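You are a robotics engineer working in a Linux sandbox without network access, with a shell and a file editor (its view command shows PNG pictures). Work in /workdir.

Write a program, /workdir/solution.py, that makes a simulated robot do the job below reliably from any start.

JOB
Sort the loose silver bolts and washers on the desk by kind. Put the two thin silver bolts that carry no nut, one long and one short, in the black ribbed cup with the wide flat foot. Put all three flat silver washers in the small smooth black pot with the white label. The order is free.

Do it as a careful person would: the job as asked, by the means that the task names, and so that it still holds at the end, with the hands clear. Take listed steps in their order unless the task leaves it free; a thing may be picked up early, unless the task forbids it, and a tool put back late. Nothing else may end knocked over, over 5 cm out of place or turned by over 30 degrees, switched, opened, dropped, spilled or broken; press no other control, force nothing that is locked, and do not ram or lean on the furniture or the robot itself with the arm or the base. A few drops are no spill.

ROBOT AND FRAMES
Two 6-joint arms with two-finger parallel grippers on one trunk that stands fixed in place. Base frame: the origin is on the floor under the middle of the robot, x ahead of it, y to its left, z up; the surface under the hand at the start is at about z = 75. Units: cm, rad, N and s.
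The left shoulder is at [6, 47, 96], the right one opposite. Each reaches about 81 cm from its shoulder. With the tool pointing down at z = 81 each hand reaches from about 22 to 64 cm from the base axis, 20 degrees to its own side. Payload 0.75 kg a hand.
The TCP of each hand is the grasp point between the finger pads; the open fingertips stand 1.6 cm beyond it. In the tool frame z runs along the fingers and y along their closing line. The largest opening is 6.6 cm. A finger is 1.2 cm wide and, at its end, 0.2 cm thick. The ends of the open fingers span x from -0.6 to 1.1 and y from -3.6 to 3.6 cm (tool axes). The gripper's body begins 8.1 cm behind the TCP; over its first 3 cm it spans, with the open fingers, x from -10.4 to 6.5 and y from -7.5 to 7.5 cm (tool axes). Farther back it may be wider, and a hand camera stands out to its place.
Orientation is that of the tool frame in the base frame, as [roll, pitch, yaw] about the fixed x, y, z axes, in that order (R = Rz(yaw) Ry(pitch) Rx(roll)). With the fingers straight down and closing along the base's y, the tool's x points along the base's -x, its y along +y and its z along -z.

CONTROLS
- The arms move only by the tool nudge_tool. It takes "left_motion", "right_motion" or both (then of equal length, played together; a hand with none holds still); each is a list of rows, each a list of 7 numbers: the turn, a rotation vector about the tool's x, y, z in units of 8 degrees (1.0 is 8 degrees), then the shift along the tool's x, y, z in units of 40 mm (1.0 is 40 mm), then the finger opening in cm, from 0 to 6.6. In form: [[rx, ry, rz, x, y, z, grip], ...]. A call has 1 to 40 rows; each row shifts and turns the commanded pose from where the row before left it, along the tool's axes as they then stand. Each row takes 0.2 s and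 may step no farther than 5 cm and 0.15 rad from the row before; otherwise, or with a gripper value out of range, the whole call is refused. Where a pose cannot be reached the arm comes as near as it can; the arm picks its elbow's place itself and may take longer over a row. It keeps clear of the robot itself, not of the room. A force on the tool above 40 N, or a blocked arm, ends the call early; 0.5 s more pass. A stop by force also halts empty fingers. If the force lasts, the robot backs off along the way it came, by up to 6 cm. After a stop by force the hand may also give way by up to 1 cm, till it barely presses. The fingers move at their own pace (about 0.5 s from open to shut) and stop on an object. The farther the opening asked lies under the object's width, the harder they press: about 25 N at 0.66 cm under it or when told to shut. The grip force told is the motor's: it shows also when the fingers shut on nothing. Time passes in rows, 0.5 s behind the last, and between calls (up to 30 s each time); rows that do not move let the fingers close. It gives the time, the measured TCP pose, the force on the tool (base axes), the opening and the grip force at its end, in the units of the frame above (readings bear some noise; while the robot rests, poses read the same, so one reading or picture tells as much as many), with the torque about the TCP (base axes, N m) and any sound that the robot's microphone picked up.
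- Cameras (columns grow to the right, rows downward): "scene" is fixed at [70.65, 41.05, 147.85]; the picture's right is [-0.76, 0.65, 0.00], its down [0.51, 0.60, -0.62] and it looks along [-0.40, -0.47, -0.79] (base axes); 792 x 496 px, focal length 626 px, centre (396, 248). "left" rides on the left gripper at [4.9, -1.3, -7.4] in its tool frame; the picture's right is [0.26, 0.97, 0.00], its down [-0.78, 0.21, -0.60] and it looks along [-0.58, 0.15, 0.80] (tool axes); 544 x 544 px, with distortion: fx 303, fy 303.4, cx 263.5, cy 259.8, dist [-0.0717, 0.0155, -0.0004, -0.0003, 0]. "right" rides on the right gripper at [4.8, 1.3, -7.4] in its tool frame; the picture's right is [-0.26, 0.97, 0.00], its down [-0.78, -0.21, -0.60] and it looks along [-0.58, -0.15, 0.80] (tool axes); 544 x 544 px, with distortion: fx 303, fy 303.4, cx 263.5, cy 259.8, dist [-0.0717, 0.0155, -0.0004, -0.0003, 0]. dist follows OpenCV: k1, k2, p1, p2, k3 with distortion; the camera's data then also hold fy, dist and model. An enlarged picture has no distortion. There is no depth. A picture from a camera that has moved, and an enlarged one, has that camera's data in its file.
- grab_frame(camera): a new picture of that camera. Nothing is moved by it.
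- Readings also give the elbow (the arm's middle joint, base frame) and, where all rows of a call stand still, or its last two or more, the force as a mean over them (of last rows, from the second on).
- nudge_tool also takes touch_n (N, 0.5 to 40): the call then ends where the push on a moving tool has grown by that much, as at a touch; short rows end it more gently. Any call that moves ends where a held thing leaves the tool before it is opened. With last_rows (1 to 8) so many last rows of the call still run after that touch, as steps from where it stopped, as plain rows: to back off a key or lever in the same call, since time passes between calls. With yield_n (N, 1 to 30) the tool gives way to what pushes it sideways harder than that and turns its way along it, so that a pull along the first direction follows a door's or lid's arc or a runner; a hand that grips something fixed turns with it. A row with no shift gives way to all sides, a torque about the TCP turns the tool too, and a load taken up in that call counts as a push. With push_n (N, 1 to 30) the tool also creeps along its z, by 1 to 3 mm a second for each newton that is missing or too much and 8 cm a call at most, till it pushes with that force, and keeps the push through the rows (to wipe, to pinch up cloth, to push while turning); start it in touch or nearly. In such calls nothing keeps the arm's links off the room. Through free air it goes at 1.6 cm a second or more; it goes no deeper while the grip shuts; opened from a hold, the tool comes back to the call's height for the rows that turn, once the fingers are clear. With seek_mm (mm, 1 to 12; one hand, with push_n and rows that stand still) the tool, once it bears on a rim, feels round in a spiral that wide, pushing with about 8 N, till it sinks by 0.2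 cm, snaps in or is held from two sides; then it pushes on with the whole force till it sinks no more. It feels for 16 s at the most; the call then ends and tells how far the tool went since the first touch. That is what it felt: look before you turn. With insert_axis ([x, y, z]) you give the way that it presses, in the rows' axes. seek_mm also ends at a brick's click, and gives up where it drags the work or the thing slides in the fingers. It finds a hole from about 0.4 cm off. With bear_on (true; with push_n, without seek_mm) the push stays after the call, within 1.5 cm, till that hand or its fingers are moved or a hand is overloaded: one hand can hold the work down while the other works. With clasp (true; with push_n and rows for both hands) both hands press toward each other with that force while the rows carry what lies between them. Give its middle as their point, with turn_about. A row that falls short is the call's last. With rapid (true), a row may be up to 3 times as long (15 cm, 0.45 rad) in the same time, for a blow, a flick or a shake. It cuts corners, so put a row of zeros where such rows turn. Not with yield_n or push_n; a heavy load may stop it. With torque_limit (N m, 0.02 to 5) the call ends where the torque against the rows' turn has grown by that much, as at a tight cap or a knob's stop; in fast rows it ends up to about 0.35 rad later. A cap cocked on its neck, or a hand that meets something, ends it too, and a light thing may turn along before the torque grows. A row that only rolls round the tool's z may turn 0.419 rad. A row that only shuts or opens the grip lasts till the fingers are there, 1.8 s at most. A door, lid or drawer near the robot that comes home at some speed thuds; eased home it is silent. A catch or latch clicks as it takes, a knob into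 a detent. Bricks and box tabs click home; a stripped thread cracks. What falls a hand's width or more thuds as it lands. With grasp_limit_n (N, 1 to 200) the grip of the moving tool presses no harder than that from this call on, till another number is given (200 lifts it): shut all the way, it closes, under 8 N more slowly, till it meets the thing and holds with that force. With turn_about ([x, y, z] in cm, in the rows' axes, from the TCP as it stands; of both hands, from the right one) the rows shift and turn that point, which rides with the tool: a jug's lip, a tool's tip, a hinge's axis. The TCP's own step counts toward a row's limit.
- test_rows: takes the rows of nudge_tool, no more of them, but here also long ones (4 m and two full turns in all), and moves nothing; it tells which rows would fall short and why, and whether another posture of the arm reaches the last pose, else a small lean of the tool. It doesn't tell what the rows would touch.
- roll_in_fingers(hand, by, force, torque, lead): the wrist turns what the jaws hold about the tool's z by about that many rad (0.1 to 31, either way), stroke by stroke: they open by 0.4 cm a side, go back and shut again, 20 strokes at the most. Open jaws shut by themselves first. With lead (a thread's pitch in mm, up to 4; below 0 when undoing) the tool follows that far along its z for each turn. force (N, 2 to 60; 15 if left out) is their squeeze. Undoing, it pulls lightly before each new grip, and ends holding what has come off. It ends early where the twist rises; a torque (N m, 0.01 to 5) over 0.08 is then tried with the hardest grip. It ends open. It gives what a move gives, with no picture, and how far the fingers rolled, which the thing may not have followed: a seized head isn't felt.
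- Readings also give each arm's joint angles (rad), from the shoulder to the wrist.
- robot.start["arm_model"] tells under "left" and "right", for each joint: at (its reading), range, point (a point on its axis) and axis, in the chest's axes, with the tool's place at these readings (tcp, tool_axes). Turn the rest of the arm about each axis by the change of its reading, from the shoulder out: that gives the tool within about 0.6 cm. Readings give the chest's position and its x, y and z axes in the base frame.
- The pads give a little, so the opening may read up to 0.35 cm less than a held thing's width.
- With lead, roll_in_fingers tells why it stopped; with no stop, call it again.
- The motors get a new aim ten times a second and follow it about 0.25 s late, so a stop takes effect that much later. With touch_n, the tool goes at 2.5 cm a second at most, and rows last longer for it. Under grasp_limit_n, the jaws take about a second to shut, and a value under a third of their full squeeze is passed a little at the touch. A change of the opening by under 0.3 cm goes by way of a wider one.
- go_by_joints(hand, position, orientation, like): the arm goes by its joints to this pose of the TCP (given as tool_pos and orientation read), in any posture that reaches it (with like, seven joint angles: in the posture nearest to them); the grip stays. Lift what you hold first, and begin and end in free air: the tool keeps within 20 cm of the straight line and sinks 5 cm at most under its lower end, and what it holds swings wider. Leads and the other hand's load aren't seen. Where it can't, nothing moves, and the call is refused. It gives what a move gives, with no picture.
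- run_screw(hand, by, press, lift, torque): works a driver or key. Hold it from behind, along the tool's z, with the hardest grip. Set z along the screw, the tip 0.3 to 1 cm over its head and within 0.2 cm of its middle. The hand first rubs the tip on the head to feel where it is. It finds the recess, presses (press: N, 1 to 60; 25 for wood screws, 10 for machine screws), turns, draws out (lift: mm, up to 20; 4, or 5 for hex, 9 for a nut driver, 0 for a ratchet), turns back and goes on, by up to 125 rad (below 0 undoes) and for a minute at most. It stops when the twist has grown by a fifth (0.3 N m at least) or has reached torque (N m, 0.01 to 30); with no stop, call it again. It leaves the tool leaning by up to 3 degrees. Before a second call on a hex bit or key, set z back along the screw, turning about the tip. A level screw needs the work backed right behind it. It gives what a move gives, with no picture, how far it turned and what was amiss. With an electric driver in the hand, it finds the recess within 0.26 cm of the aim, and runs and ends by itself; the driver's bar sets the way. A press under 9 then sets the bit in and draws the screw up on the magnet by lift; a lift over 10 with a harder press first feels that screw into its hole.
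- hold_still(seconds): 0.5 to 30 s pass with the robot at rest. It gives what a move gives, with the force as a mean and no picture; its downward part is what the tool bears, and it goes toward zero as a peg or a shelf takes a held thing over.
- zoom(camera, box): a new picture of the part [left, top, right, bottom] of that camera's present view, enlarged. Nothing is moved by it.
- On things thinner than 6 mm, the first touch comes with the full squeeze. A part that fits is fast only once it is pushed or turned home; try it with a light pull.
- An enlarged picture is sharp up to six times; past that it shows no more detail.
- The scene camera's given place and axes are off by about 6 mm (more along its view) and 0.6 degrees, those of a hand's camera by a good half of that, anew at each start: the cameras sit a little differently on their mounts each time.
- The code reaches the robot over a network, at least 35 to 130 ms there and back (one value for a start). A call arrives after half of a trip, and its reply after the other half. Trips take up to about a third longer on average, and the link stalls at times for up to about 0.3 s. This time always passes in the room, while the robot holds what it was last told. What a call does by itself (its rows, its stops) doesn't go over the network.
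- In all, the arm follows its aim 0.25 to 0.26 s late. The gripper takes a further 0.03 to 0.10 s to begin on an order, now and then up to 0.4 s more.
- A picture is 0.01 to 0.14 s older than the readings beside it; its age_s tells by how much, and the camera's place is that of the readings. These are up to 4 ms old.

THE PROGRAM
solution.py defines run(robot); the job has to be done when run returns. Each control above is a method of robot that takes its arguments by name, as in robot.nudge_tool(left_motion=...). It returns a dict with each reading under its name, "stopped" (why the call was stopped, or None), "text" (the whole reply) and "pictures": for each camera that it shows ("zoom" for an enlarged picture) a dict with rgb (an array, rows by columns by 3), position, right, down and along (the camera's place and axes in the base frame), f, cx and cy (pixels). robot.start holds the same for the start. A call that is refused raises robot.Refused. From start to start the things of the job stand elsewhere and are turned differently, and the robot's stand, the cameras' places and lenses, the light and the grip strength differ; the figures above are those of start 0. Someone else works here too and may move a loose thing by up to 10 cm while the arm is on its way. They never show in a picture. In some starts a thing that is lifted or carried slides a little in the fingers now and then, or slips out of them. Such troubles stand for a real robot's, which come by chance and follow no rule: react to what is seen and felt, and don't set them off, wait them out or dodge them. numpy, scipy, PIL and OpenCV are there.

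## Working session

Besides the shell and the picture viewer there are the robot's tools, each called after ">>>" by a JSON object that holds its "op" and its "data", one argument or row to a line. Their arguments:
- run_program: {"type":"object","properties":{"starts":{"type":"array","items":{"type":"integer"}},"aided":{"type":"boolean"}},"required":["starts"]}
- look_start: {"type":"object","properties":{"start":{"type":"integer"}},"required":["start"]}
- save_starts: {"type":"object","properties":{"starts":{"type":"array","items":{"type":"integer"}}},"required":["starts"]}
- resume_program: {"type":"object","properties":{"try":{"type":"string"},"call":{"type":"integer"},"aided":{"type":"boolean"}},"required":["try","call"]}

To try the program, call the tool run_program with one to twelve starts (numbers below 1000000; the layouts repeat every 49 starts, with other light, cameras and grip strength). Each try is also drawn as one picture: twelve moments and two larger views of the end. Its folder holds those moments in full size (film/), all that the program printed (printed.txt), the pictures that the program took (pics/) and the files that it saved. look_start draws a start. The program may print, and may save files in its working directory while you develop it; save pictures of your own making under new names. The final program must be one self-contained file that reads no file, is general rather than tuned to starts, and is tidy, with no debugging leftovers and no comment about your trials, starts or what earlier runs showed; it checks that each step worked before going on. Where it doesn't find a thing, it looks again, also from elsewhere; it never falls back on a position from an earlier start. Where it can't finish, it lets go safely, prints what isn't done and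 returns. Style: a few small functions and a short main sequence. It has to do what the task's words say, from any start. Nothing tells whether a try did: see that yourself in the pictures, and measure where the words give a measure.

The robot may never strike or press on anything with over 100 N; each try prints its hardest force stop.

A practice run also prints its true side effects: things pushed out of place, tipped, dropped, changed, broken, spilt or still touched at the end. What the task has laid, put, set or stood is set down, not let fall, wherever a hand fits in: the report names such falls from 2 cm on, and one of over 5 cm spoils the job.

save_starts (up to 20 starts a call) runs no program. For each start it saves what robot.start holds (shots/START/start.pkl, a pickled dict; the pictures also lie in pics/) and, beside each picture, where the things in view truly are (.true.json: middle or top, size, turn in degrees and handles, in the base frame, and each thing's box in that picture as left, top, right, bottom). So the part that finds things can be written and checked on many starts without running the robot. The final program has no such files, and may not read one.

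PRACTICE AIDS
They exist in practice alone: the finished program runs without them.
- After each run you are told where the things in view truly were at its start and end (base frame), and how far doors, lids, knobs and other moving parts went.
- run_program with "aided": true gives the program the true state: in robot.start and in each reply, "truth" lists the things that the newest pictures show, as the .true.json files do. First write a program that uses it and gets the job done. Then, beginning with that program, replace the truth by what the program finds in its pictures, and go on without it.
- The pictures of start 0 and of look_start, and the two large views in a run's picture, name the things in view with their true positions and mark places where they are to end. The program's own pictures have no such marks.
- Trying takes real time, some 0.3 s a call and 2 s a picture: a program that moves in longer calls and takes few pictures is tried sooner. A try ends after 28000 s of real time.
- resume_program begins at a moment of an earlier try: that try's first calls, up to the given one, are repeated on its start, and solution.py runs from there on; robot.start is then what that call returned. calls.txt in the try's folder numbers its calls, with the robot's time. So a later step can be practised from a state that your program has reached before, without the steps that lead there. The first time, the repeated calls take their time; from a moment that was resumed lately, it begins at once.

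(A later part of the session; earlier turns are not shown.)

View /workdir/dev/a.png

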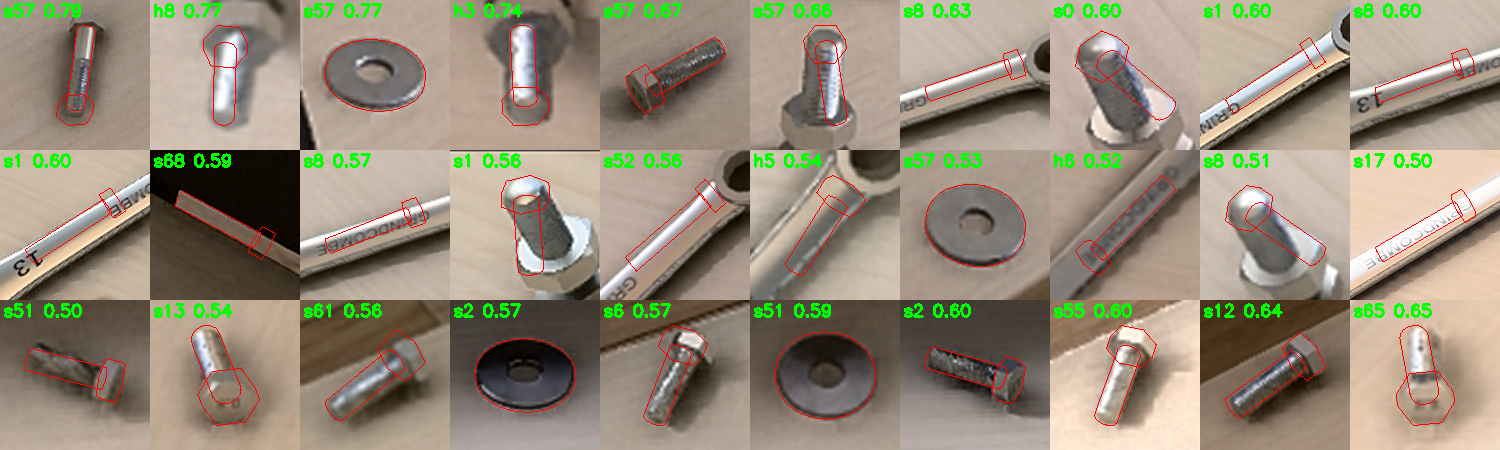

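```bash
cd /workdir && cat build.sh && wc -l src/*.py && cat src/p1.py
```

```text
#!/bin/bash
cd /workdir
cat src/p1.py src/p2.py src/p3.py src/p4.py > dev/sol.py
if [ "$1" = final ]; then cp dev/sol.py solution.py; else cat dev/sol.py src/dbg.py > solution.py; fi
[ "$1" = spy ] && echo "SPY = True" >> solution.py
python3 -c "import solution" && wc -l solution.py
   54 src/dbg.py
   57 src/exp1.py
   19 src/exp2.py
    7 src/exp3.py
  289 src/p1.py
  151 src/p2.py
  185 src/p3.py
  312 src/p4.py
 1074 total
"""Sort the two loose bolts into the ribbed cup and the three washers into the pot.

The scene camera maps the desk's wood grain and finds the things by their outlines.
The arm's readings are too rough for parts this small, so each hand matches its own
picture to that map to learn where its fingertips truly are. Lengths are in cm.
"""
from collections import Counter, namedtuple
from functools import cached_property
from itertools import product

import cv2
import numpy as np
from scipy.ndimage import map_coordinates
from scipy.optimize import minimize
from scipy.spatial.transform import Rotation

DESK = 75.0
WORK_AREA = np.array([[18.0, -42.0], [74.0, 42.0]])
MAP_AREA = np.array([[14.0, -56.0], [90.0, 56.0]])
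MAP_CELL = 0.05
ROUNDS = 12
SPREAD = np.array([0.05, 0.05, 0.05, 1.0, 1.0, 0.7])  # usual error of a read pose: turn, then shift

Thing = namedtuple("Thing", "kind place yaw score", defaults=(0.0, 0.0))


# ---------------------------------------------------------------- geometry

def turn(vector):
    return Rotation.from_rotvec(vector).as_matrix()


def frame(axes, origin):
    return np.block([[axes, np.reshape(origin, (3, 1))], [np.zeros(3), 1.0]])


def offset(pose, change):
    """The pose turned in place by change[:3] and shifted by change[3:], in base axes."""
    return frame(turn(change[:3]) @ pose[:3, :3], pose[:3, 3] + change[3:])


def between(start, end):
    """The change for which offset(start, change) is end."""
    spin = Rotation.from_matrix(end[:3, :3] @ start[:3, :3].T).as_rotvec()
    return np.r_[spin, end[:3, 3] - start[:3, 3]]


def transform(pose, points):
    return points @ pose[:3, :3].T + pose[:3, 3]


def apart(one, other):
    """Distance as seen from above."""
    return np.linalg.norm((one - other)[..., :2], axis=-1)


# ---------------------------------------------------------------- shapes

def turned(*profile, sides=40):
    """Corners of a convex body of revolution, from (radius, height) pairs."""
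    angles = np.arange(sides) * 2 * np.pi / sides
    return np.array([[r * np.cos(a), r * np.sin(a), z] for r, z in profile for a in angles])


# pieces: convex bodies; hole: an inner outline; weights: of outline, greyness, detail and
# darkness within the outline, then of the last three around it; sure: the least score.
Kind = namedtuple("Kind", "pieces hole weights sure")


def washer(radius, bore, height):
    return Kind([turned((radius, 0), (radius, height))], turned((bore, height)),
                (0.8, 0.2, 0, 0, -0.2, -0.2, -0.5), 0.45)


def bolt(length):
    lying = frame(turn([0, 0.2 / length, 0])[:, [1, 2, 0]], [0.2 - length / 2, 0, 0.5])
    head, shank = turned((0.575, -0.4), (0.575, 0), sides=6), turned((0.29, 0), (0.29, length), sides=16)
    return Kind([transform(lying, head), transform(lying, shank)], None,
                (0.6, 0.35, 0.3, -0.4, -0.35, -0.3, -0.3), 0.45)


def nutted_bolt(nut, shank, height):
    return Kind([turned((nut, 0), (nut, 0.47 * height)), turned((shank, 0), (shank, height - 0.1))], None,
                (0.6, 0.3, 0.35, 0, -0.2, -0.2, -0.3), 0.45)


def vessel(*pieces):
    return Kind(pieces, None, (0.7, 0, 0, 0.3, 0, 0, -0.3), 0.6)


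def finger(side, length):
    """Corners of a finger's last stretch, from the middle of its tip's gripping edge."""
    return np.array([[x, side * y, -s] for s in (0, length)
                     for x in (-0.49 - 0.4 * s, 0.49 + 0.21 * s) for y in (0.09 * s, 0.13 + 0.465 * s)])


KINDS = {
    "small washer": washer(0.9, 0.32, 0.16),
    "large washer": washer(1.2, 0.42, 0.2),
    "short bolt": bolt(2.0),
    "long bolt": bolt(3.0),
    "thin post": nutted_bolt(0.7, 0.39, 3.5),
    "thick post": nutted_bolt(0.92, 0.49, 4.1),
    "pot": vessel(turned((1.9, 0), (2.4, 0.4), (2.6, 1.2), (2.75, 3.5))),
    "cup": vessel(turned((3.55, 0), (3.55, 0.3)), turned((2.95, 0.3), (2.9, 2.4))),
}
VESSELS = ("pot", "cup")
SMALL = [kind for kind in KINDS if kind not in VESSELS]


def extent(kind):
    """The radius and the height of a thing of this kind."""
    corners = np.vstack(KINDS[kind].pieces)
    return apart(corners, 0).max(), corners[:, 2].max()


# ---------------------------------------------------------------- pictures

def blur(image, sigma):
    return cv2.GaussianBlur(image.astype(np.float32), (0, 0), sigma)


def grow(mask, radius):
    size = 2 * int(round(radius)) + 1
    return cv2.dilate(mask.astype(np.uint8), cv2.getStructuringElement(cv2.MORPH_ELLIPSE, (size, size))) > 0


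def local_mean(image, mask, size):
    """The mean of the masked pixels around each pixel."""
    weight = mask.astype(np.float32)
    box = lambda a: cv2.blur(cv2.blur(a, (size, size)), (size, size))
    return (box(image * weight) + 1e-3 * np.median(image[mask])) / (box(weight) + 1e-3)


class View:
    """A picture with its camera's pose."""

    def __init__(self, picture, pose=None):
        self.picture, self.rgb = picture, picture["rgb"].astype(np.float32)
        axes = Rotation.from_matrix(np.c_[picture["right"], picture["down"], picture["along"]]).as_matrix()
        self.pose = frame(axes, picture["position"]) if pose is None else pose
        self.focal = np.array([picture["f"], picture.get("fy", picture["f"])])
        self.centre = np.array([picture["cx"], picture["cy"]]) - 0.5
        self.size = np.array(self.rgb.shape[1::-1])

    @property
    def eye(self):
        return self.pose[:3, 3]

    def _bulge(self, xy):
        k1, k2 = self.picture.get("dist", (0, 0))[:2]
        r2 = np.minimum((xy ** 2).sum(-1, keepdims=True), 4)
        return 1 + k1 * r2 + k2 * r2 ** 2

    def pixels(self, points):
        seen = (points - self.eye) @ self.pose[:3, :3]
        xy = seen[..., :2] / np.maximum(seen[..., 2:], 0.05)
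        return self.centre + self.focal * xy * self._bulge(xy)

    def rays(self, pixels):
        xy = bent = (pixels - self.centre) / self.focal
        for _ in range(5):
            xy = bent / self._bulge(xy)
        return xy @ self.pose[:3, :2].T + self.pose[:3, 2]

    def on_desk(self, rays):
        return self.eye + rays * (DESK - self.eye[2]) / np.minimum(rays[..., 2:], -1e-3)

    def shows(self, pixels, margin=0):
        return ((pixels >= -margin) & (pixels <= self.size - 1 + margin)).all(-1)

    def hide(self, pieces, margin):
        """Leave out what these convex bodies cover."""
        outlines = [self.pixels(piece).clip(-2 * self.size, 3 * self.size) for piece in pieces]
        self.cues[grow(silhouette(outlines, self.size) > 0, margin)] = 0

    @cached_property
    def cues(self):
        """Per pixel: edge direction (two channels), greyness against the wood, detail, darkness."""
        log = np.log(self.rgb + 20)
        light = log.mean(-1)
        detail = np.sqrt(blur((blur(light, 0.7) - blur(light, 1.5)) ** 2, 1))
        bright = light >= np.percentile(light, 90) - 0.7
        noise = np.median(detail[bright]) + 3e-4
        wood = bright & (detail < 2 * noise)
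        du, dv = (cv2.Sobel(blur(log, 1), cv2.CV_32F, *order, scale=1 / 8) for order in ((1, 0), (0, 1)))
        power = (du ** 2 + dv ** 2).mean(-1)
        power += 6 * np.median(power[wood]) + 0.007 ** 2
        blue = blur(log[..., 2] - log[..., 0], 1)
        dark = np.clip((local_mean(light, wood, 71) - light - 0.7) / 0.4, 0, 1)
        grey = np.clip((blue - local_mean(blue, wood, 71) - 0.015) / 0.06, 0, 1) * (1 - dark)
        cues = np.dstack([(du ** 2 - dv ** 2).mean(-1) / power, (2 * du * dv).mean(-1) / power,
                          grey, np.clip((detail / noise - 2) / 4, 0, 1), dark])
        return cues.astype(np.float32)


def crop(image, corner, size):
    """The part of the image from corner (column, row) on, with zeros beyond its border."""
    return cv2.warpAffine(image, np.c_[np.eye(2), -np.asarray(corner, float)], tuple(map(int, size)),
                          flags=cv2.INTER_NEAREST)


def silhouette(pieces, size):
    """A smooth mask of convex pieces given in pixels."""
    mask = np.zeros(4 * size[::-1], np.uint8)
    for piece in pieces:
        cv2.fillConvexPoly(mask, cv2.convexHull(np.rint(4 * piece + 1.5).astype(np.int32)), 255)
    return cv2.resize(mask, None, fx=0.25, fy=0.25, interpolation=cv2.INTER_AREA) / 255


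def stencil(view, kind, pose):
    """What the cues should look like for this kind at this pose, and the corner where it applies."""
    pieces = [view.pixels(transform(pose, piece)).clip(-view.size / 2, 1.5 * view.size) for piece in kind.pieces]
    scale = min(view.focal[0] / np.linalg.norm(pose[:3, 3] - view.eye), 60)
    gap, band = 2 + 0.1 * scale, 3 + 0.45 * scale
    corner = np.floor(np.vstack(pieces).min(0) - band).astype(int)
    size = np.ceil(np.vstack(pieces).max(0) + band).astype(int) + 1 - corner
    body = silhouette([piece - corner for piece in pieces], size)
    away = cv2.distanceTransform((body < 0.5).astype(np.uint8), cv2.DIST_L2, 3)
    spread = np.linalg.norm(np.indices(body.shape).T - size / 2, axis=-1).T
    around = ((away > gap) & (away < band)) * spread ** 4  # beyond its ends counts most
    if kind.hole is not None:
        body -= silhouette([view.pixels(transform(pose, kind.hole)) - corner], size)
    dv, du = np.gradient(blur(body, 0.6))
    slope = np.hypot(du, dv) + 1e-9
    outline = [kind.weights[0] * part / slope / slope.sum() for part in (du ** 2 - dv ** 2, 2 * du * dv)]
    areas = [inner * body / (body.sum() + 1e-9) + outer * around / (around.sum() + 1e-9)
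             for inner, outer in zip(kind.weights[1:4], kind.weights[4:])]
    return np.dstack(outline + areas).astype(np.float32), corner


def slide(view, kind, pose, reach):
    """Scores of the kind's stencil at all shifts up to reach pixels; the middle one is no shift."""
    pattern, corner = stencil(view, kind, pose)
    cues = crop(view.cues, corner - reach, np.array(pattern.shape[1::-1]) + 2 * reach)
    return sum(cv2.matchTemplate(cues[..., i], pattern[..., i], cv2.TM_CCORR)
               for i in range(pattern.shape[2]) if pattern[..., i].any())


def match(view, kind, pose, reach):
    """The best score within reach pixels of the pose, and the ray to the origin's place there."""
    _, score, _, peak = cv2.minMaxLoc(slide(view, kind, pose, reach))
    return score, view.rays(view.pixels(pose[:3, 3]) + peak - reach)


def refit(view, thing, reach, swing=0.26):
    """The thing fitted to the picture within reach of its place and swing of its yaw."""
    for step in (0.26, 0.08, 0.025):
        pixels = int(reach * view.focal[0] / np.linalg.norm(thing.place - view.eye)) + 2
        yaws = thing.yaw + np.arange(-swing, swing + 1e-6, step) if "bolt" in thing.kind else [0.0]
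        fits = [(*match(view, KINDS[thing.kind], frame(turn([0, 0, yaw]), thing.place), pixels), yaw) for yaw in yaws]
        score, ray, yaw = max(fits, key=lambda fit: fit[0])
        thing, reach, swing = Thing(thing.kind, view.on_desk(ray), yaw, score), min(reach, 0.6), 0.62 * step
    return thing


def within(area, points, margin=0.0):
    return ((points[..., :2] >= area[0] - margin) & (points[..., :2] <= area[1] + margin)).all(-1)


def evidence(thing):
    """A fit counts for more the more of the picture it explains."""
    return (thing.score - 0.35) * np.linalg.norm(np.ptp(np.vstack(KINDS[thing.kind].pieces), axis=0))


def best(things):
    return max(things, key=evidence)


def find_vessel(view, kind):
    """The best fit of the vessel anywhere in the picture."""
    places = np.array([[x, y, DESK] for x, y in product(*(np.arange(*span, 7) + 3.5 for span in WORK_AREA.T))])
    return best(refit(view, Thing(kind, place), 5) for place in places[view.shows(view.pixels(places), 40)])


def find_small(view):
    """The small things that lie by themselves in the picture."""
    tried = []
    for level in (0.3, 0.9):
        blobs = grow(blur(view.cues[..., 3], 1.5) > level, 1).astype(np.uint8)
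        for blob in cv2.connectedComponentsWithStats(blobs)[2][1:]:
            corner, size = blob[:2], blob[2:4]
            place = view.on_desk(view.rays(corner + size / 2))
            length = size.max() * np.linalg.norm(place - view.eye) / view.focal[0]
            whole = view.shows(np.array([corner - 1, corner + size])).all()
            fresh = all(np.linalg.norm(place - other) > 0.7 for other in tried)
            if 1.0 < length < 6.5 and whole and fresh and within(WORK_AREA, place):
                tried.append(place)
                yield best(refit(view, Thing(kind, place), 0.3 + length / 3, np.pi) for kind in SMALL)
```

```bash
cd /workdir && cat src/p2.py src/p3.py
```

```text
# ---------------------------------------------------------------- where a hand truly is

def fingers(opening, length):
    """The corners of both fingers, from the point between their tips."""
    return [finger(side, length) + [0, side * opening / 2, 0] for side in (-1, 1)]


class HandView(View):
    """A hand camera's picture; tip is the pose of the point between the fingertips."""

    def __init__(self, picture, tip, mount, opening):
        super().__init__(picture, mount)
        self.hide(fingers(opening, 5), 4)
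        self.mount = mount
        self.put(tip)

    def put(self, tip):
        self.tip, self.pose = tip, tip @ self.mount

    def effect(self, points):
        """How many map cells each desk point shifts by for each unit of SPREAD, and of the map's skew."""
        rays, away = points - self.eye, points - self.tip[:3, 3]
        moves = [np.cross(change[:3], away) + change[3:] for change in np.diag(SPREAD)]
        shifts = [(move - rays * move[:, 2:] / rays[:, 2:])[:, :2] for move in moves]
        return np.stack(shifts + [0.01 * away[:, 1::-1], [0, 0.01] * away[:, :2]], -1) / MAP_CELL


def measure_mount(picture, mount, opening):
    """The camera's true pose on the hand, from the fingertips in its picture; None if unclear."""
    tips = [np.array([0, side * opening / 2, 0]) for side in (-1, 1)]
    shapes = [Kind([finger(side, 2.5)], None, (0.7, 0, 0, 0.3, 0, 0, 0), 0.5) for side in (-1, 1)]
    view = View(picture, mount)
    for reach in (80, 8):
        scores, rays = zip(*(match(view, shape, frame(np.eye(3), tip), reach) for shape, tip in zip(shapes, tips)))
        across = [np.eye(3) - np.outer(ray, ray) / (ray @ ray) for ray in rays]
        view.pose = frame(mount[:3, :3], np.linalg.solve(sum(across), across[0] @ tips[0] + across[1] @ tips[1]))
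    miss = np.linalg.norm(across[0] @ (tips[0] - view.eye))
    return view.pose if min(scores) > shapes[0].sure and miss < 0.1 else None


def wood_grain(view):
    """The grain in a view, laid out in map cells: first cell, desk points, grain, valid cells."""
    far = np.sqrt(view.focal[0] * max(view.eye[2] - DESK, 1) / 7)
    border = view.on_desk(view.rays(np.array(list(product((0, 0.5, 1), repeat=2))) * view.size))[:, :2]
    border = border.clip(view.eye[:2] - far, view.eye[:2] + far).clip(*MAP_AREA)
    first, last = ((np.array([border.min(0), border.max(0)]) - MAP_AREA[0]) / MAP_CELL).astype(int)
    cells = np.moveaxis(np.mgrid[first[0]:last[0] + 1, first[1]:last[1] + 1], 0, -1)
    points = np.insert(MAP_AREA[0] + cells * MAP_CELL, 2, DESK, axis=-1)
    pixels = view.pixels(points).astype(np.float32)
    log = np.log(view.rgb + 5) @ np.float32([0.2, 0.3, 0.5])
    light = cv2.remap(log, pixels, None, cv2.INTER_LINEAR, borderMode=cv2.BORDER_REPLICATE)
    seen = view.shows(pixels) & (np.linalg.norm(points - view.eye, axis=-1) < far)
    edges = np.abs(blur(light, 1) - blur(light, 2.5)) > 0.025
    valid = ~grow(~seen | edges | (light < np.percentile(log, 90) - 0.9), 6)
    grain = (cv2.GaussianBlur(light, (0, 0), sigmaX=2.0, sigmaY=1.1) - blur(light, 4)) * valid
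    strength = np.sqrt(blur(grain ** 2, 10) / (blur(valid, 10) + 1e-3) + 0.002 ** 2)
    return first, points, grain / strength, valid


class DeskMap:
    """The desk's wood grain as seen from straight above."""

    def __init__(self):
        shape = (np.ptp(MAP_AREA, axis=0) / MAP_CELL).astype(int) + 2
        self.grain, self.known = np.zeros(shape, np.float32), np.zeros(shape, np.uint8)

    def add(self, view):
        first, _, grain, valid = wood_grain(view)
        window = tuple(slice(start, start + size) for start, size in zip(first, grain.shape))
        new = valid & (self.known[window] == 0)
        self.grain[window][new], self.known[window][new] = grain[new], 1

    def bare(self, place):
        """The share of the desk round the place that has shown as bare wood."""
        return crop(self.known, ((place[:2] - 3 - MAP_AREA[0]) / MAP_CELL)[::-1], [6 / MAP_CELL] * 2).mean()

    def locate(self, view):
        """Move a hand's view to where its grain agrees with the map; False if it does nowhere."""
        guess, fits = view.tip, []
        view.rounds = []
        for yaw in (0, -0.07, 0.07):
            view.put(offset(guess, np.array([0, 0, yaw, 0, 0, 0])))
            for _ in range(3):
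                change, quality = self._align(view)
                view.rounds.append(round(quality, 2))
                view.put(offset(view.tip, change[:6] * SPREAD))
                fits.append((quality, view.tip))
                if quality < 0.25 or np.abs(change[:6]).max() < 0.3:
                    break
            quality, tip = max(fits, key=lambda fit: fit[0])
            if quality > 0.6:
                break
        view.quality = quality
        view.put(tip if quality > 0.45 else guess)
        return quality > 0.45

    def _align(self, view):
        first, points, grain, valid = wood_grain(view)
        valid &= crop(self.known, first[::-1], grain.shape[::-1]) > 0
        view.area = valid.sum() * MAP_CELL ** 2
        if valid.sum() * MAP_CELL ** 2 < 40:
            return np.zeros(8), 0.0
        change = self._vote(view, first, points[::2, ::2], grain[::2, ::2], valid[::2, ::2])
        stride = valid.sum() // 9000
        return self._polish(view, change, points[valid][::stride], grain[valid][::stride])

    def _vote(self, view, first, points, grain, valid, size=32, reach=36):
        """Slide patches of the view over the map; the change of pose that suits most of them."""
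        corners = [(i, j) for i, j in product(*(range(0, extent - size, 24) for extent in grain.shape))
                   if valid[i:i + size, j:j + size].mean() > 0.4]
        if len(corners) < 5:
            return np.zeros(8)
        under = crop(self.grain, first[::-1] - 2 * reach, 2 * np.add(grain.shape[::-1], 2 * reach))[::2, ::2]
        wide = size + 2 * reach
        scores = np.array([cv2.matchTemplate(under[i:i + wide, j:j + wide], grain[i:i + size, j:j + size],
                                             cv2.TM_CCORR) for i, j in corners]) / size ** 2
        peaks = np.array([np.unravel_index(score.argmax(), score.shape) for score in scores]) - reach
        effect = view.effect(points[tuple(np.transpose(corners) + size // 2)]) / 2

        def votes(changes):
            i, j = (np.rint(changes @ effect.transpose(1, 2, 0)).astype(int) + reach).clip(0, 2 * reach)
            return scores[np.arange(len(corners)), i, j].mean(1) - 0.001 * (changes ** 2).sum(1)

        trusted = effect * [[1.7], [0.05]]  # a peak is sharp across the grain and vague along it
        random, odds = np.random.default_rng(0), np.maximum(scores.max((1, 2)), 1e-3) ** 3
        drawn = random.choice(len(corners), (3000, 5), p=odds / odds.sum())
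        changes = np.linalg.solve(np.einsum("nki,nkj->nij", trusted, effect)[drawn].sum(1) + np.eye(8),
                                  np.einsum("nki,nk->ni", trusted, peaks)[drawn].sum(1)[..., None])[..., 0]
        changes[0] = 0
        for _ in range(25):
            best = changes[np.argsort(-votes(changes))[:150]]
            one, two, three = random.choice(best, (3, 450))
            changes = np.vstack([best, one + 0.5 * (two - three)])
        return changes[0]

    def _polish(self, view, change, points, grain):
        """The change of pose refined on all of the grain, and how well that then correlates."""
        cells, effect = (points[:, :2] - MAP_AREA[0]) / MAP_CELL, view.effect(points)

        def mapped(change, aside=0.0):
            return map_coordinates(self.grain, (cells + effect @ change + aside).T, order=1, output=float)

        def cost(change):
            ahead, behind = (np.array([mapped(change, way * unit) * grain for unit in np.eye(2)]) for way in (0.5, -0.5))
            slope = np.einsum("kn,nki->i", ahead - behind, effect) / len(grain)
            return 3e-4 * change @ change - (ahead + behind).mean() / 2, 6e-4 * change - slope

        change = minimize(cost, change, jac=True, method="L-BFGS-B", options={"maxfun": 50, "maxls": 5}).x
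        return change, np.corrcoef(mapped(change), grain)[0, 1]


# ---------------------------------------------------------------- arms

TIP = frame(np.eye(3), [0.36, 0, 1.6])  # the point between the fingertips, from the TCP
DOWN = np.diag([-1.0, 1.0, -1.0])
HAND_LENGTH, WRIST_REACH = 21.6, 56.2
TRAVEL, CARRY = 7.5, 4.3  # fingertip heights over the desk: empty, and with a part
# How far friction and weight keep each joint from its command: turning down, turning up.
USUAL_LAG = np.array([[-0.005, -0.028, 0, -0.010, -0.004, -0.005, -0.003],
                      [0.005, 0.011, 0, 0.003, 0.004, 0.005, 0.003]])


class Trouble(Exception):
    """A step did not work."""


class Unfit(Trouble):
    """There was no part to be picked up at a place."""


def shifted(pose, shift):
    return offset(pose, np.r_[0, 0, 0, shift])


def at_height(pose, height):
    return shifted(pose, [0, 0, DESK + height - pose[2, 3]])


class Chain:
    """An arm's geometry."""

    def __init__(self, start, side):
        model = start["arm_model"][side]
        self.axes, self.points, self.zero = (np.array(model[key]) for key in ("axis", "point", "at"))
        self.chest = frame(np.transpose(start["chest axes"]), start["chest position"])
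        self.end = frame(Rotation.from_matrix(np.transpose(model["tool_axes"])).as_matrix(), model["tcp"]) @ TIP
        self.shoulder = transform(self.chest, self.points[1])

    def pose(self, joints):
        """The fingertips' pose at these joint angles, and how it changes with each of them."""
        pose, lines = self.chest, []
        for axis, point, angle in zip(self.axes, self.points, joints - self.zero):
            lines.append((pose[:3, :3] @ axis, transform(pose, point)))
            spin = turn(angle * axis)
            pose = pose @ frame(spin, point - spin @ point)
        pose = pose @ self.end
        return pose, np.transpose([np.r_[axis, np.cross(axis, pose[:3, 3] - point)] for axis, point in lines])

    def solve(self, goal, joints):
        """The joint angles for a goal near the pose of the given ones."""
        for _ in range(3):
            pose, slopes = self.pose(joints)
            joints = joints + np.linalg.lstsq(slopes, between(pose, goal), rcond=None)[0].clip(-0.2, 0.2)
        return joints


class Arm:
    """One arm. Poses are those of the point between the fingertips."""

    def __init__(self, robot, side, desk):
        self.robot, self.side, self.desk = robot, side, desk
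        self.chain = Chain(robot.start, side)
        self.outward = np.sign(self.chain.shoulder[1])
        self.restart(robot.start)
        self.opening, self.lag, self.ways = self.width, USUAL_LAG.copy(), np.zeros(7, int)
        self.bias = np.zeros(6)  # from the read pose to the true one
        self.mount = np.linalg.inv(self.reading) @ View(robot.start["pictures"][side]).pose
        self.load = None  # the part held, and the pose in which it was gripped
        self.other = None

    @property
    def tip(self):
        return offset(self.reading, self.bias)

    def _read(self, reply):
        self.joints, self.width = np.array(reply[f"{self.side}_joint angles"]), reply[f"{self.side}_grip_width"]
        self.reading = self.chain.pose(self.joints)[0]

    def restart(self, reply):
        """Take the measured pose as the commanded one, as the robot does at a stop."""
        self._read(reply)
        self.command, self.lead = self.joints, np.zeros(7)

    def _motion(self, poses):
        tools = [pose @ np.linalg.inv(TIP) for pose in [self.chain.pose(self.command)[0]] + poses]
        steps = [between(np.eye(4), np.linalg.inv(before) @ after) for before, after in zip(tools, tools[1:])]
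        rows = [np.r_[np.degrees(step[:3]) / 8, step[3:] / 4, self.opening].tolist() for step in steps]
        return {f"{self.side}_motion": rows}

    def _play(self, commands):
        motion = self._motion([self.chain.pose(joints)[0] for joints in commands])
        reply = self.robot.nudge_tool(**motion, grasp_limit_n=12)
        self._read(reply)
        self.command = commands[-1]
        if reply["stopped"]:
            self.restart(reply)
            self.other.restart(reply)
            raise Trouble(f"the {self.side} arm {reply['stopped']}")

    def reaches(self, goal):
        return "short" not in self.robot.test_rows(**self._motion([offset(goal, -self.bias)]))["text"]

    def move(self, goal):
        """Ease straight to the goal, leading each joint by its lag."""
        change = between(self.reading, offset(goal, -self.bias))
        count = int(max(20 * np.linalg.norm(change[:3]), 0.7 * np.linalg.norm(change[3:]))) + 3
        shares = np.r_[0, 1e-5, 2e-5, np.sin(np.linspace(0, np.pi / 2, count)[1:]) ** 2]
        joints, commands = self.joints, []
        for share, gain in zip(shares[1:], np.diff(shares)):
            before, joints = joints, self.chain.solve(offset(self.reading, share * change), joints)
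            self.ways = np.where(np.abs(joints - before) > 0.002 * gain, joints > before, self.ways)
            self.lead = np.choose(self.ways, self.lag).clip(self.lead - 0.015, self.lead + 0.015)
            commands.append(joints + self.lead)
        for first in range(0, len(commands), 40):
            self._play(commands[first:first + 40])

    def settle(self, goal, tolerance):
        """Move to the goal until it is met, learning the joints' lag from each miss."""
        for _ in range(6):
            self.move(goal)
            shares = np.array([0.65 - 0.45 * self.ways, 0.2 + 0.45 * self.ways])
            self.lag += shares * (self.command - self.joints - self.lead)
            self.lag = self.lag.clip(USUAL_LAG - 0.045, USUAL_LAG + 0.045)
            miss = np.linalg.norm(between(self.tip, goal)[3:])
            if miss < tolerance:
                return
        if miss > tolerance + 0.4:
            raise Trouble(f"the {self.side} hand fell short")

    def touch_down(self, goal):
        """Sink at the goal until the desk holds the fingertips back."""
        for depth in np.arange(-0.1, 1.3, 0.15):
            self.move(shifted(goal, [0, 0, -depth]))
            if depth > 0.1 and self.tip[2, 3] > goal[2, 3] - depth + 0.45:
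                return
        raise Trouble(f"the {self.side} hand did not feel the desk")

    def grip(self, opening):
        self.opening = opening
        self._play([self.command] * 6)

    def bearing(self, place):
        return np.arctan2(*(place - self.chain.shoulder)[1::-1])

    def posture(self, place, twist=0.0, tilt=0.0):
        """The most upright pose in reach at the place, twisted about the fingers and tilted off the trunk."""
        facing = turn([0, tilt, 0]) @ turn([0, 0, self.bearing(place)])
        for angle in np.arange(0, 1.2, 0.01):
            pose = frame(facing @ turn([0, -angle, 0]) @ turn([0, 0, twist]) @ DOWN, place)
            wrist = transform(offset(pose, -self.bias), np.array([0, 0, -HAND_LENGTH]))
            if np.linalg.norm(wrist - self.chain.shoulder) < WRIST_REACH:
                break
        return pose

    def calibrate(self):
        """Learn how the camera sits on the hand, with the fingertips seen against the desk."""
        self.opening = 4.0
        for x, y in ((38, 15), (38, 25), (46, 20), (32, 15)):
            self.move(self.posture(np.array([x, y * self.outward, DESK + 18])))
            picture = self.robot.zoom(camera=self.side, box=[126, 70, 398, 342])["pictures"]["zoom"]
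            mount = measure_mount(picture, self.mount, self.width)
            if mount is not None:
                self.mount = mount
                return

    def look(self):
        """A picture from the hand. Where it fits the desk's map, it also corrects the hand's pose."""
        picture = self.robot.grab_frame(camera=self.side)["pictures"][self.side]
        view = HandView(picture, self.tip, self.mount, self.width)
        if self.desk.locate(view):
            self.bias = between(self.reading, view.tip)
            self.desk.add(view)
        return view

    def rise(self):
        if self.tip[2, 3] < DESK + TRAVEL - 1:
            self.move(at_height(self.tip, TRAVEL))

    def park(self):
        """Take the hand out of the scene camera's sight of the desk."""
        goal = frame(turn([0, 0, -0.5 * self.outward]) @ DOWN, [17, 20 * self.outward, 102])
        self.rise()
        if np.linalg.norm(between(self.reading, goal)[3:]) > 5:
            self.move(offset(goal, self.bias))
```

```bash
cd /workdir && cat src/p4.py src/dbg.py
```

```text
# ---------------------------------------------------------------- finding the things

HOME = {"small washer": "pot", "large washer": "pot", "short bolt": "cup", "long bolt": "cup"}


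def scene_tiles(robot, whole):
    """Enlarged, overlapping parts of the scene camera's view that show the work area."""
    size = np.rint(0.4 * whole.size)
    for where in product((0, 0.5, 1), repeat=2):
        corner = np.rint((whole.size - size) * where)
        samples = corner + size * list(product((0.2, 0.5, 0.8), repeat=2))
        if within(WORK_AREA, whole.on_desk(whole.rays(samples))).any():
            box = np.r_[corner, corner + size].astype(int).tolist()
            yield View(robot.zoom(camera="scene", box=box)["pictures"]["zoom"])


def gather(vessels, views):
    """The vessels, and each small thing that the views show outside them, once."""
    things, found = [vessel for vessel in vessels if vessel.score > KINDS[vessel.kind].sure], []
    for view in views:
        view.hide([piece + vessel.place for vessel in things for piece in KINDS[vessel.kind].pieces], 6)
        found += find_small(view)
    for thing in sorted(found, key=evidence, reverse=True):
        if thing.score > KINDS[thing.kind].sure and all(apart(thing.place, other.place) > 1.5 for other in things):
            things.append(thing)
    return things


def survey(robot, arms, desk):
    """The things that the scene camera sees."""
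    for arm in arms:
        arm.park()
    whole = View(robot.grab_frame(camera="scene")["pictures"]["scene"])
    tiles = list(scene_tiles(robot, whole))
    for tile in tiles:
        desk.add(tile)
    return gather([find_vessel(whole, kind) for kind in VESSELS], tiles)


def survey_by_hand(arms, vessels):
    """The things that the hands' cameras see from above."""
    views = []
    for arm in arms:
        arm.opening = 6.6
        for x, y in ((26, 26), (42, 28), (56, 24), (54, 8), (42, 0), (27, 4)):
            arm.move(arm.posture(np.array([x, y * arm.outward, DESK + 13])))
            views.append(arm.look())
        arm.park()
    known = {vessel.kind: vessel for vessel in vessels}
    return gather([known.get(kind) or best(find_vessel(view, kind) for view in views) for kind in VESSELS], views)


def sight_part(arm, part):
    """The part as the hand's camera now sees it."""
    view = arm.look()
    guesses = [part]
    if "bolt" in part.kind:
        guesses = [part._replace(kind=kind, yaw=part.yaw + flip)
                   for kind, flip in product(("short bolt", "long bolt"), (0, np.pi))]
    seen = best(refit(view, guess, 0.8) for guess in guesses)
    if seen.score < 0.4 or apart(seen.place, part.place) > 1.2:
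        raise Unfit(f"the {part.kind} is not where it was seen")
    return seen


def sight_vessel(arm, vessel):
    """The vessel as the hand's camera now sees it."""
    seen = refit(arm.look(), vessel, 3)
    if seen.score < 0.5:
        raise Trouble(f"the {vessel.kind} is not where it was seen")
    return seen


# ---------------------------------------------------------------- planning

WIDTH = {"small washer": 1.8, "large washer": 2.4, "short bolt": 0.6, "long bolt": 0.6}
MOUTH = 2.6  # inner radius of the vessels


def lean(pose):
    return np.arccos(min(-pose[2, 2], 1))


def room(points, things):
    """The least gap between the points and the sides of those things that reach up to them."""
    gaps = [apart(points[points[:, 2] < DESK + height + 0.5], thing.place) - radius
            for thing in things for radius, height in [extent(thing.kind)]]
    return np.concatenate(gaps + [[np.inf]]).min()


def finger_edges(pose, opening):
    return transform(pose, np.vstack([np.vstack(fingers(opening, length)) for length in np.arange(0.2, 7, 0.2)]))


def grasp_pose(arm, part, twist, tilt):
    """The pose with the open fingertips on the desk on either side of the part."""
    pose = arm.posture(part.place + [0, 0, CARRY], twist, tilt)
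    tips = np.vstack(fingers(WIDTH[part.kind] + 1.2, 0)) @ pose[:3, :3].T
    skid = turn([0, 0, arm.bearing(part.place)]) @ [0.15, 0, 0]  # of a hand that presses on the desk
    pose = shifted(at_height(pose, -tips[:, 2].min()), -skid)
    if "bolt" in part.kind:
        return shifted(pose, turn([0, 0, part.yaw]) @ [0.2, 0, 0])  # clear of the head
    return shifted(pose, 0.8 * pose[2, 0] * pose[:3, 0] * [1, 1, 0])  # the tips' low end grips


def rank_grasps(arm, part, others):
    """This arm's grasps of the part as (awkwardness, twist, tilt), the handiest first."""
    def cost(twist, tilt):
        pose = grasp_pose(arm, part, twist, tilt)
        closing = pose[:3, 1]
        if "bolt" in part.kind:
            skew = 2 * abs(closing[2]) + 15 * (closing @ turn([0, 0, part.yaw])[:, 0]) ** 2
        else:
            skew = 10 * abs(closing[2]) + 0.1 * abs(closing[0])  # level, and along the desk's edge
        crowding = max(0.7 - room(finger_edges(pose, WIDTH[part.kind] + 1.2), others), 0)
        return lean(pose) + skew + crowding + 0.03 * abs(twist)

    tilts = (0, 0.12, 0.24, 0.36) if part.place[0] < 30 else (0,)
    return sorted((cost(*turns), *turns) for turns in product(np.radians(np.arange(-100, 101, 5)), tilts))


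def plan_grasp(arm, part, others):
    """The twist and tilt of the handiest grasp that keeps the hand clear of the trunk."""
    for _, twist, tilt in rank_grasps(arm, part, others)[:40]:
        if arm.reaches(shifted(grasp_pose(arm, part, twist, tilt), [-0.8, 0, -1])):
            return twist, tilt
    raise Unfit(f"the {part.kind} is out of reach")


def plan_release(arm, part, vessel, opening):
    """The lowest pose in the vessel at which the opened fingers clear its rim."""
    rim, middle = extent(vessel.kind)[1], arm.posture(vessel.place + [0, 0, CARRY])
    ahead = turn([0, 0, arm.bearing(vessel.place)])[:, 0]
    for height in np.arange(min(1.4 + extent(part.kind)[0] * np.sin(lean(middle)), rim - 0.2), rim, 0.1):
        for shift in (0, 0.2, 0.4, 0.6):
            pose = shifted(at_height(middle, height), shift * ahead)
            edges = finger_edges(pose, opening)
            if apart(edges[edges[:, 2] < DESK + rim + 0.1], vessel.place).max() < MOUTH - 0.35:
                return pose
    return pose


def plan_way(arm, goal, others):
    """A place to pass on the way to the goal, so that the load goes over nothing tall."""
    start, end = arm.tip[:3, 3], goal[:3, 3]
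    aside = np.cross(end - start, [0, 0, 1]) / (apart(end, start) + 1)
    tall = [thing for thing in others if thing.kind not in HOME]

    def merit(via):
        track = np.vstack([np.linspace(start, via), np.linspace(via, end)]) * [1, 1, 0]
        return min(room(track[15:-15], tall), 2.5) - 20 * max(lean(arm.posture(via)) - lean(goal) - 0.1, 0)

    return max(((start + end) / 2 + step * aside for step in (0, 3, -3, 6, -6, 9, -9)), key=merit)


def free_place(desk, others):
    """A bare spot of the desk that both arms reach."""
    places = [np.array([x, y, DESK]) for x, y in product((34, 37, 40), (0, 3, -3, 6, -6))]
    return max(places, key=lambda place: min(room(place[None], others), 5) + 5 * desk.bare(place) - 0.2 * abs(place[1]))


def choose_arms(arms, part, vessel, others):
    """The arm to pick the part up, and the arm to put it in its vessel."""
    picks = {arm: rank_grasps(arm, part, others)[0][0] for arm in arms}
    puts = {arm: lean(arm.posture(vessel.place + [0, 0, CARRY])) for arm in arms}
    return min(product(arms, arms), key=lambda pair: 2 * picks[pair[0]] ** 2 + 2 * puts[pair[1]] ** 4
               + 0.4 * (pair[0] is not pair[1]))


# ---------------------------------------------------------------- handling

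def holds(arm, part):
    return max(WIDTH[part.kind] - 0.6, 0.2) < arm.width < WIDTH[part.kind] + 0.6


def check_hold(arm, part):
    if not holds(arm, part):
        raise Trouble(f"the {part.kind} is not in the fingers")


def pick(arm, part, others):
    """Close in on the part, looking again on the way down, then grip and lift it."""
    arm.other.park()
    arm.opening = WIDTH[part.kind] + 1.2
    arm.move(at_height(grasp_pose(arm, part, *plan_grasp(arm, part, others)), TRAVEL))
    rough = sight_part(arm, part)
    twist, tilt = plan_grasp(arm, rough, others)
    arm.settle(shifted(grasp_pose(arm, rough, twist, tilt), [0, 0, 2]), 0.4)
    part = sight_part(arm, rough)
    pose = grasp_pose(arm, part, twist + np.arctan(np.tan(part.yaw - rough.yaw)), tilt)
    arm.settle(shifted(pose, [0, 0, 0.7]), 0.25)
    arm.touch_down(pose)
    arm.grip(WIDTH[part.kind] - 0.4)  # a hard first touch would shoot the part out
    arm.grip(0)
    check_hold(arm, part)
    arm.load = part, pose
    arm.settle(at_height(pose, CARRY), 0.4)
    check_hold(arm, part)


def carry(arm, goal, others):
    arm.settle(arm.posture(plan_way(arm, goal, others)), 0.4)
    arm.settle(goal, 0.4)
    check_hold(arm, arm.load[0])


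def put_in(arm, vessel, others):
    """Carry the held part over the vessel, lower it in and let go."""
    part, rim = arm.load[0], extent(vessel.kind)[1]
    opening = WIDTH[part.kind] + (0.9 if "bolt" in part.kind else 0.35)
    pose = plan_release(arm, part, vessel, opening)
    clear = rim + 0.6 + extent(part.kind)[0] * np.sin(lean(pose))
    carry(arm, at_height(pose, max(clear, CARRY)), others)
    pose = plan_release(arm, part, sight_vessel(arm, vessel), opening)
    arm.settle(at_height(pose, clear - 0.3), 0.2)
    arm.settle(pose, 0.25)
    arm.grip(opening)
    arm.load = None
    arm.move(shifted(pose, -1.5 * pose[:3, 2]))
    arm.rise()


def set_down(arm, others):
    """Lay the held part on a free spot of the desk, as it lay before."""
    (part, grasp), place = arm.load, free_place(arm.desk, others)
    swing = arm.bearing(place) - arm.bearing(grasp[:3, 3])
    pose = offset(grasp, np.r_[0, 0, swing, place[:2] - grasp[:2, 3], 0])
    carry(arm, at_height(pose, CARRY), others)
    arm.look()
    arm.settle(shifted(pose, [0, 0, 0.4]), 0.25)
    arm.grip(WIDTH[part.kind] + 1.2)
    arm.load = None
    arm.rise()
    return part._replace(place=place, yaw=part.yaw + swing)


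def let_go(arm, things):
    """After a step that failed: leave whatever is between the fingers on the desk."""
    if arm.load and holds(arm, arm.load[0]):
        arm.move(at_height(arm.tip, CARRY))
        set_down(arm, things)
    elif arm.opening == 0:
        arm.grip(min(arm.width + 0.8, 6.6))
    arm.load = None


def sort_part(arms, part, things):
    """Bring one part to its vessel, handing it over by way of the desk if one arm can't."""
    vessel = next(thing for thing in things if thing.kind == HOME[part.kind])
    others = [thing for thing in things if thing is not part]
    first, last = choose_arms(arms, part, vessel, others)
    pick(first, part, others)
    if last is not first:
        pick(last, set_down(first, others), others)
    put_in(last, vessel, [thing for thing in others if thing is not vessel])


# ---------------------------------------------------------------- the job

class Job:
    """What is still to be sorted, and where attempts came to nothing."""

    def __init__(self):
        self.missing, self.doubts = Counter(pot=3, cup=2), []

    def trust(self, part):
        return part.score - sum(doubt for place, doubt in self.doubts if apart(place, part.place) < 1.5)

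    def next_part(self, things):
        """The surest loose part whose vessel is in sight, or None."""
        vessels = {thing.kind for thing in things}
        parts = [part for part in things if HOME.get(part.kind) in vessels
                 and self.trust(part) > (KINDS[part.kind].sure if self.missing[HOME[part.kind]] > 0 else 0.6)]
        return max(parts, key=self.trust, default=None)

    def work_off(self, arms, things):
        while part := self.next_part(things):
            try:
                sort_part(arms, part, things)
            except Trouble as trouble:
                self.doubts.append((part.place, 0.15 if isinstance(trouble, Unfit) else 0.03))
                raise
            self.missing[HOME[part.kind]] -= 1
            things = [thing for thing in things if thing is not part]


def run(robot):
    desk, job, things = DeskMap(), Job(), []
    arms = [Arm(robot, side, desk) for side in ("left", "right")]
    arms[1].other, arms[0].other = arms
    for arm in arms:
        arm.calibrate()
        arm.park()
    for _ in range(ROUNDS):
        try:
            for arm in arms:
                let_go(arm, things)
            things = survey(robot, arms, desk)
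            if +job.missing and not job.next_part(things):
                things = survey_by_hand(arms, [thing for thing in things if thing.kind in VESSELS])
            if not job.next_part(things):
                break
            job.work_off(arms, things)
        except Trouble as trouble:
            print(f"Looking again: {trouble}")
    for arm in arms:
        let_go(arm, things)
        arm.park()
    for vessel, count in (+job.missing).items():
        print(f"Not done: {count} of the parts for the {vessel} not put in")


# ======== development hooks
import pickle, time, traceback, builtins
np.set_printoptions(precision=2, suppress=True, linewidth=200)
LOG = []; TRUTH = {}; CALLS = [0]; SPY = False
def log(*a): builtins.print(*a, file=open('dbg.txt', 'a'))
def print(*a): builtins.print(*a); log('PRINT', *a)
def fmt(t): return '%s %s %d %.2f' % (t.kind, t.place, np.degrees(t.yaw), t.score)
class Spy:
    def __init__(s, r): s._r = r; s.start = r.start; s.Refused = r.Refused
    def __getattr__(s, n):
        def f(**k):
            r = getattr(s._r, n)(**k); s.last = r; CALLS[0] += 1
            if n in ('zoom', 'grab_frame'):
                LOG.append(dict(n=CALLS[0], cam=k['camera'], box=k.get('box'), pic=list(r['pictures'].values())[0], truth=r.get('truth')))
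            if r.get('stopped'): log('STOP %d' % CALLS[0], r['stopped'])
            elif n == 'nudge_tool' and any(w in r['text'] for w in ('sound', 'thud', 'short')): log('TEXT', [l for l in r['text'].split('\n') if any(w in l for w in ('sound', 'thud', 'short'))])
            return r
        return f
def wrap(owner, name, after):
    g = globals()
    if owner is None and name not in g: return
    old = getattr(owner, name) if owner else g[name]
    def new(*a, **k):
        r = old(*a, **k); after(r, *a, **k); return r
    setattr(owner, name, new) if owner else g.__setitem__(name, new)
def _mv(r, s, goal, *a, **k):
    e = between(goal, s.tip)
    log('  %d' % CALLS[0], s.side[0], 'goal', goal[:3, 3], 'lean %d' % np.degrees(lean(goal)), 'err', e[3:], np.degrees(e[:3]).round(1), 'lag', ' '.join('%s%d' % ('v^'[w], 1000 * l) for w, l in np.delete(np.c_[s.ways, s.command - s.joints].astype(object), 2, 0) for w in [int(w)]), 'F', s.robot.last[s.side + '_wrist_force'], 'w', s.width)
def spy(s, tag):
    if not SPY: return
    s.robot.zoom(camera=s.side, box=[172, 110, 352, 290]); LOG[-1]['tag'] = 'spy ' + tag
    v = View(s.robot.start['pictures']['scene']); c = np.clip(v.pixels(s.tip[:3, 3]) - [66, 41], 0, v.size - [132, 83]).astype(int)
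    s.robot.zoom(camera='scene', box=[int(x) for x in (*c, *(c + [132, 83]))]); LOG[-1]['tag'] = 'spy ' + tag
def _look(v, s, *a, **k):
    LOG[-1].update(tag='look', tip=v.tip, mount=v.mount, width=s.width, reading=s.reading)
    log(' LOOK %d' % CALLS[0], s.side, 'q %.2f A %d' % (v.quality, v.area), *v.rounds, 'bias', np.degrees(s.bias[:3]), s.bias[3:], 'tip', v.tip[:3, 3])
def _grip(r, s, o): log(' GRIP %d' % CALLS[0], o, 'w', s.width, 'f', s.robot.last[s.side + '_grip_force'], 'tip', s.tip[:3, 3]); spy(s, 'grip %.1f %.2f' % (o, s.width))
wrap(Arm, 'move', _mv); wrap(Arm, 'look', _look); wrap(Arm, 'grip', _grip)
wrap(Arm, 'touch_down', lambda r, s, *a: spy(s, 'touch'))
for n in ('sight_part', 'sight_vessel'): wrap(None, n, lambda r, s, t, *a: log(' SIGHT', fmt(r), 'moved', r.place - t.place))
wrap(None, 'measure_mount', lambda r, p, m, o: log('MOUNT', None if r is None else r[:3, 3] - m[:3, 3]))
for n in ('survey', 'survey_by_hand'): wrap(None, n, lambda r, *a, **k: log('SURVEY %d' % CALLS[0], *['\n   ' + fmt(t) for t in r]))
wrap(None, 'plan_grasp', lambda r, s, p, *a: log(' PLAN %d' % CALLS[0], s.side, np.degrees(r)))
wrap(None, 'pick', lambda r, s, p, *a: (log('PICKED', fmt(p)), spy(s, 'lifted')))
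wrap(None, 'put_in', lambda r, s, p, *a: (log('PUT', fmt(p)), spy(s, 'put')))
_run = run
def run(robot):
    t = time.process_time()
    try: _run(Spy(robot))
    except Exception: print(traceback.format_exc())
    log('CPU', time.process_time() - t)
    pickle.dump(LOG, open('log.pkl', 'wb'))
```

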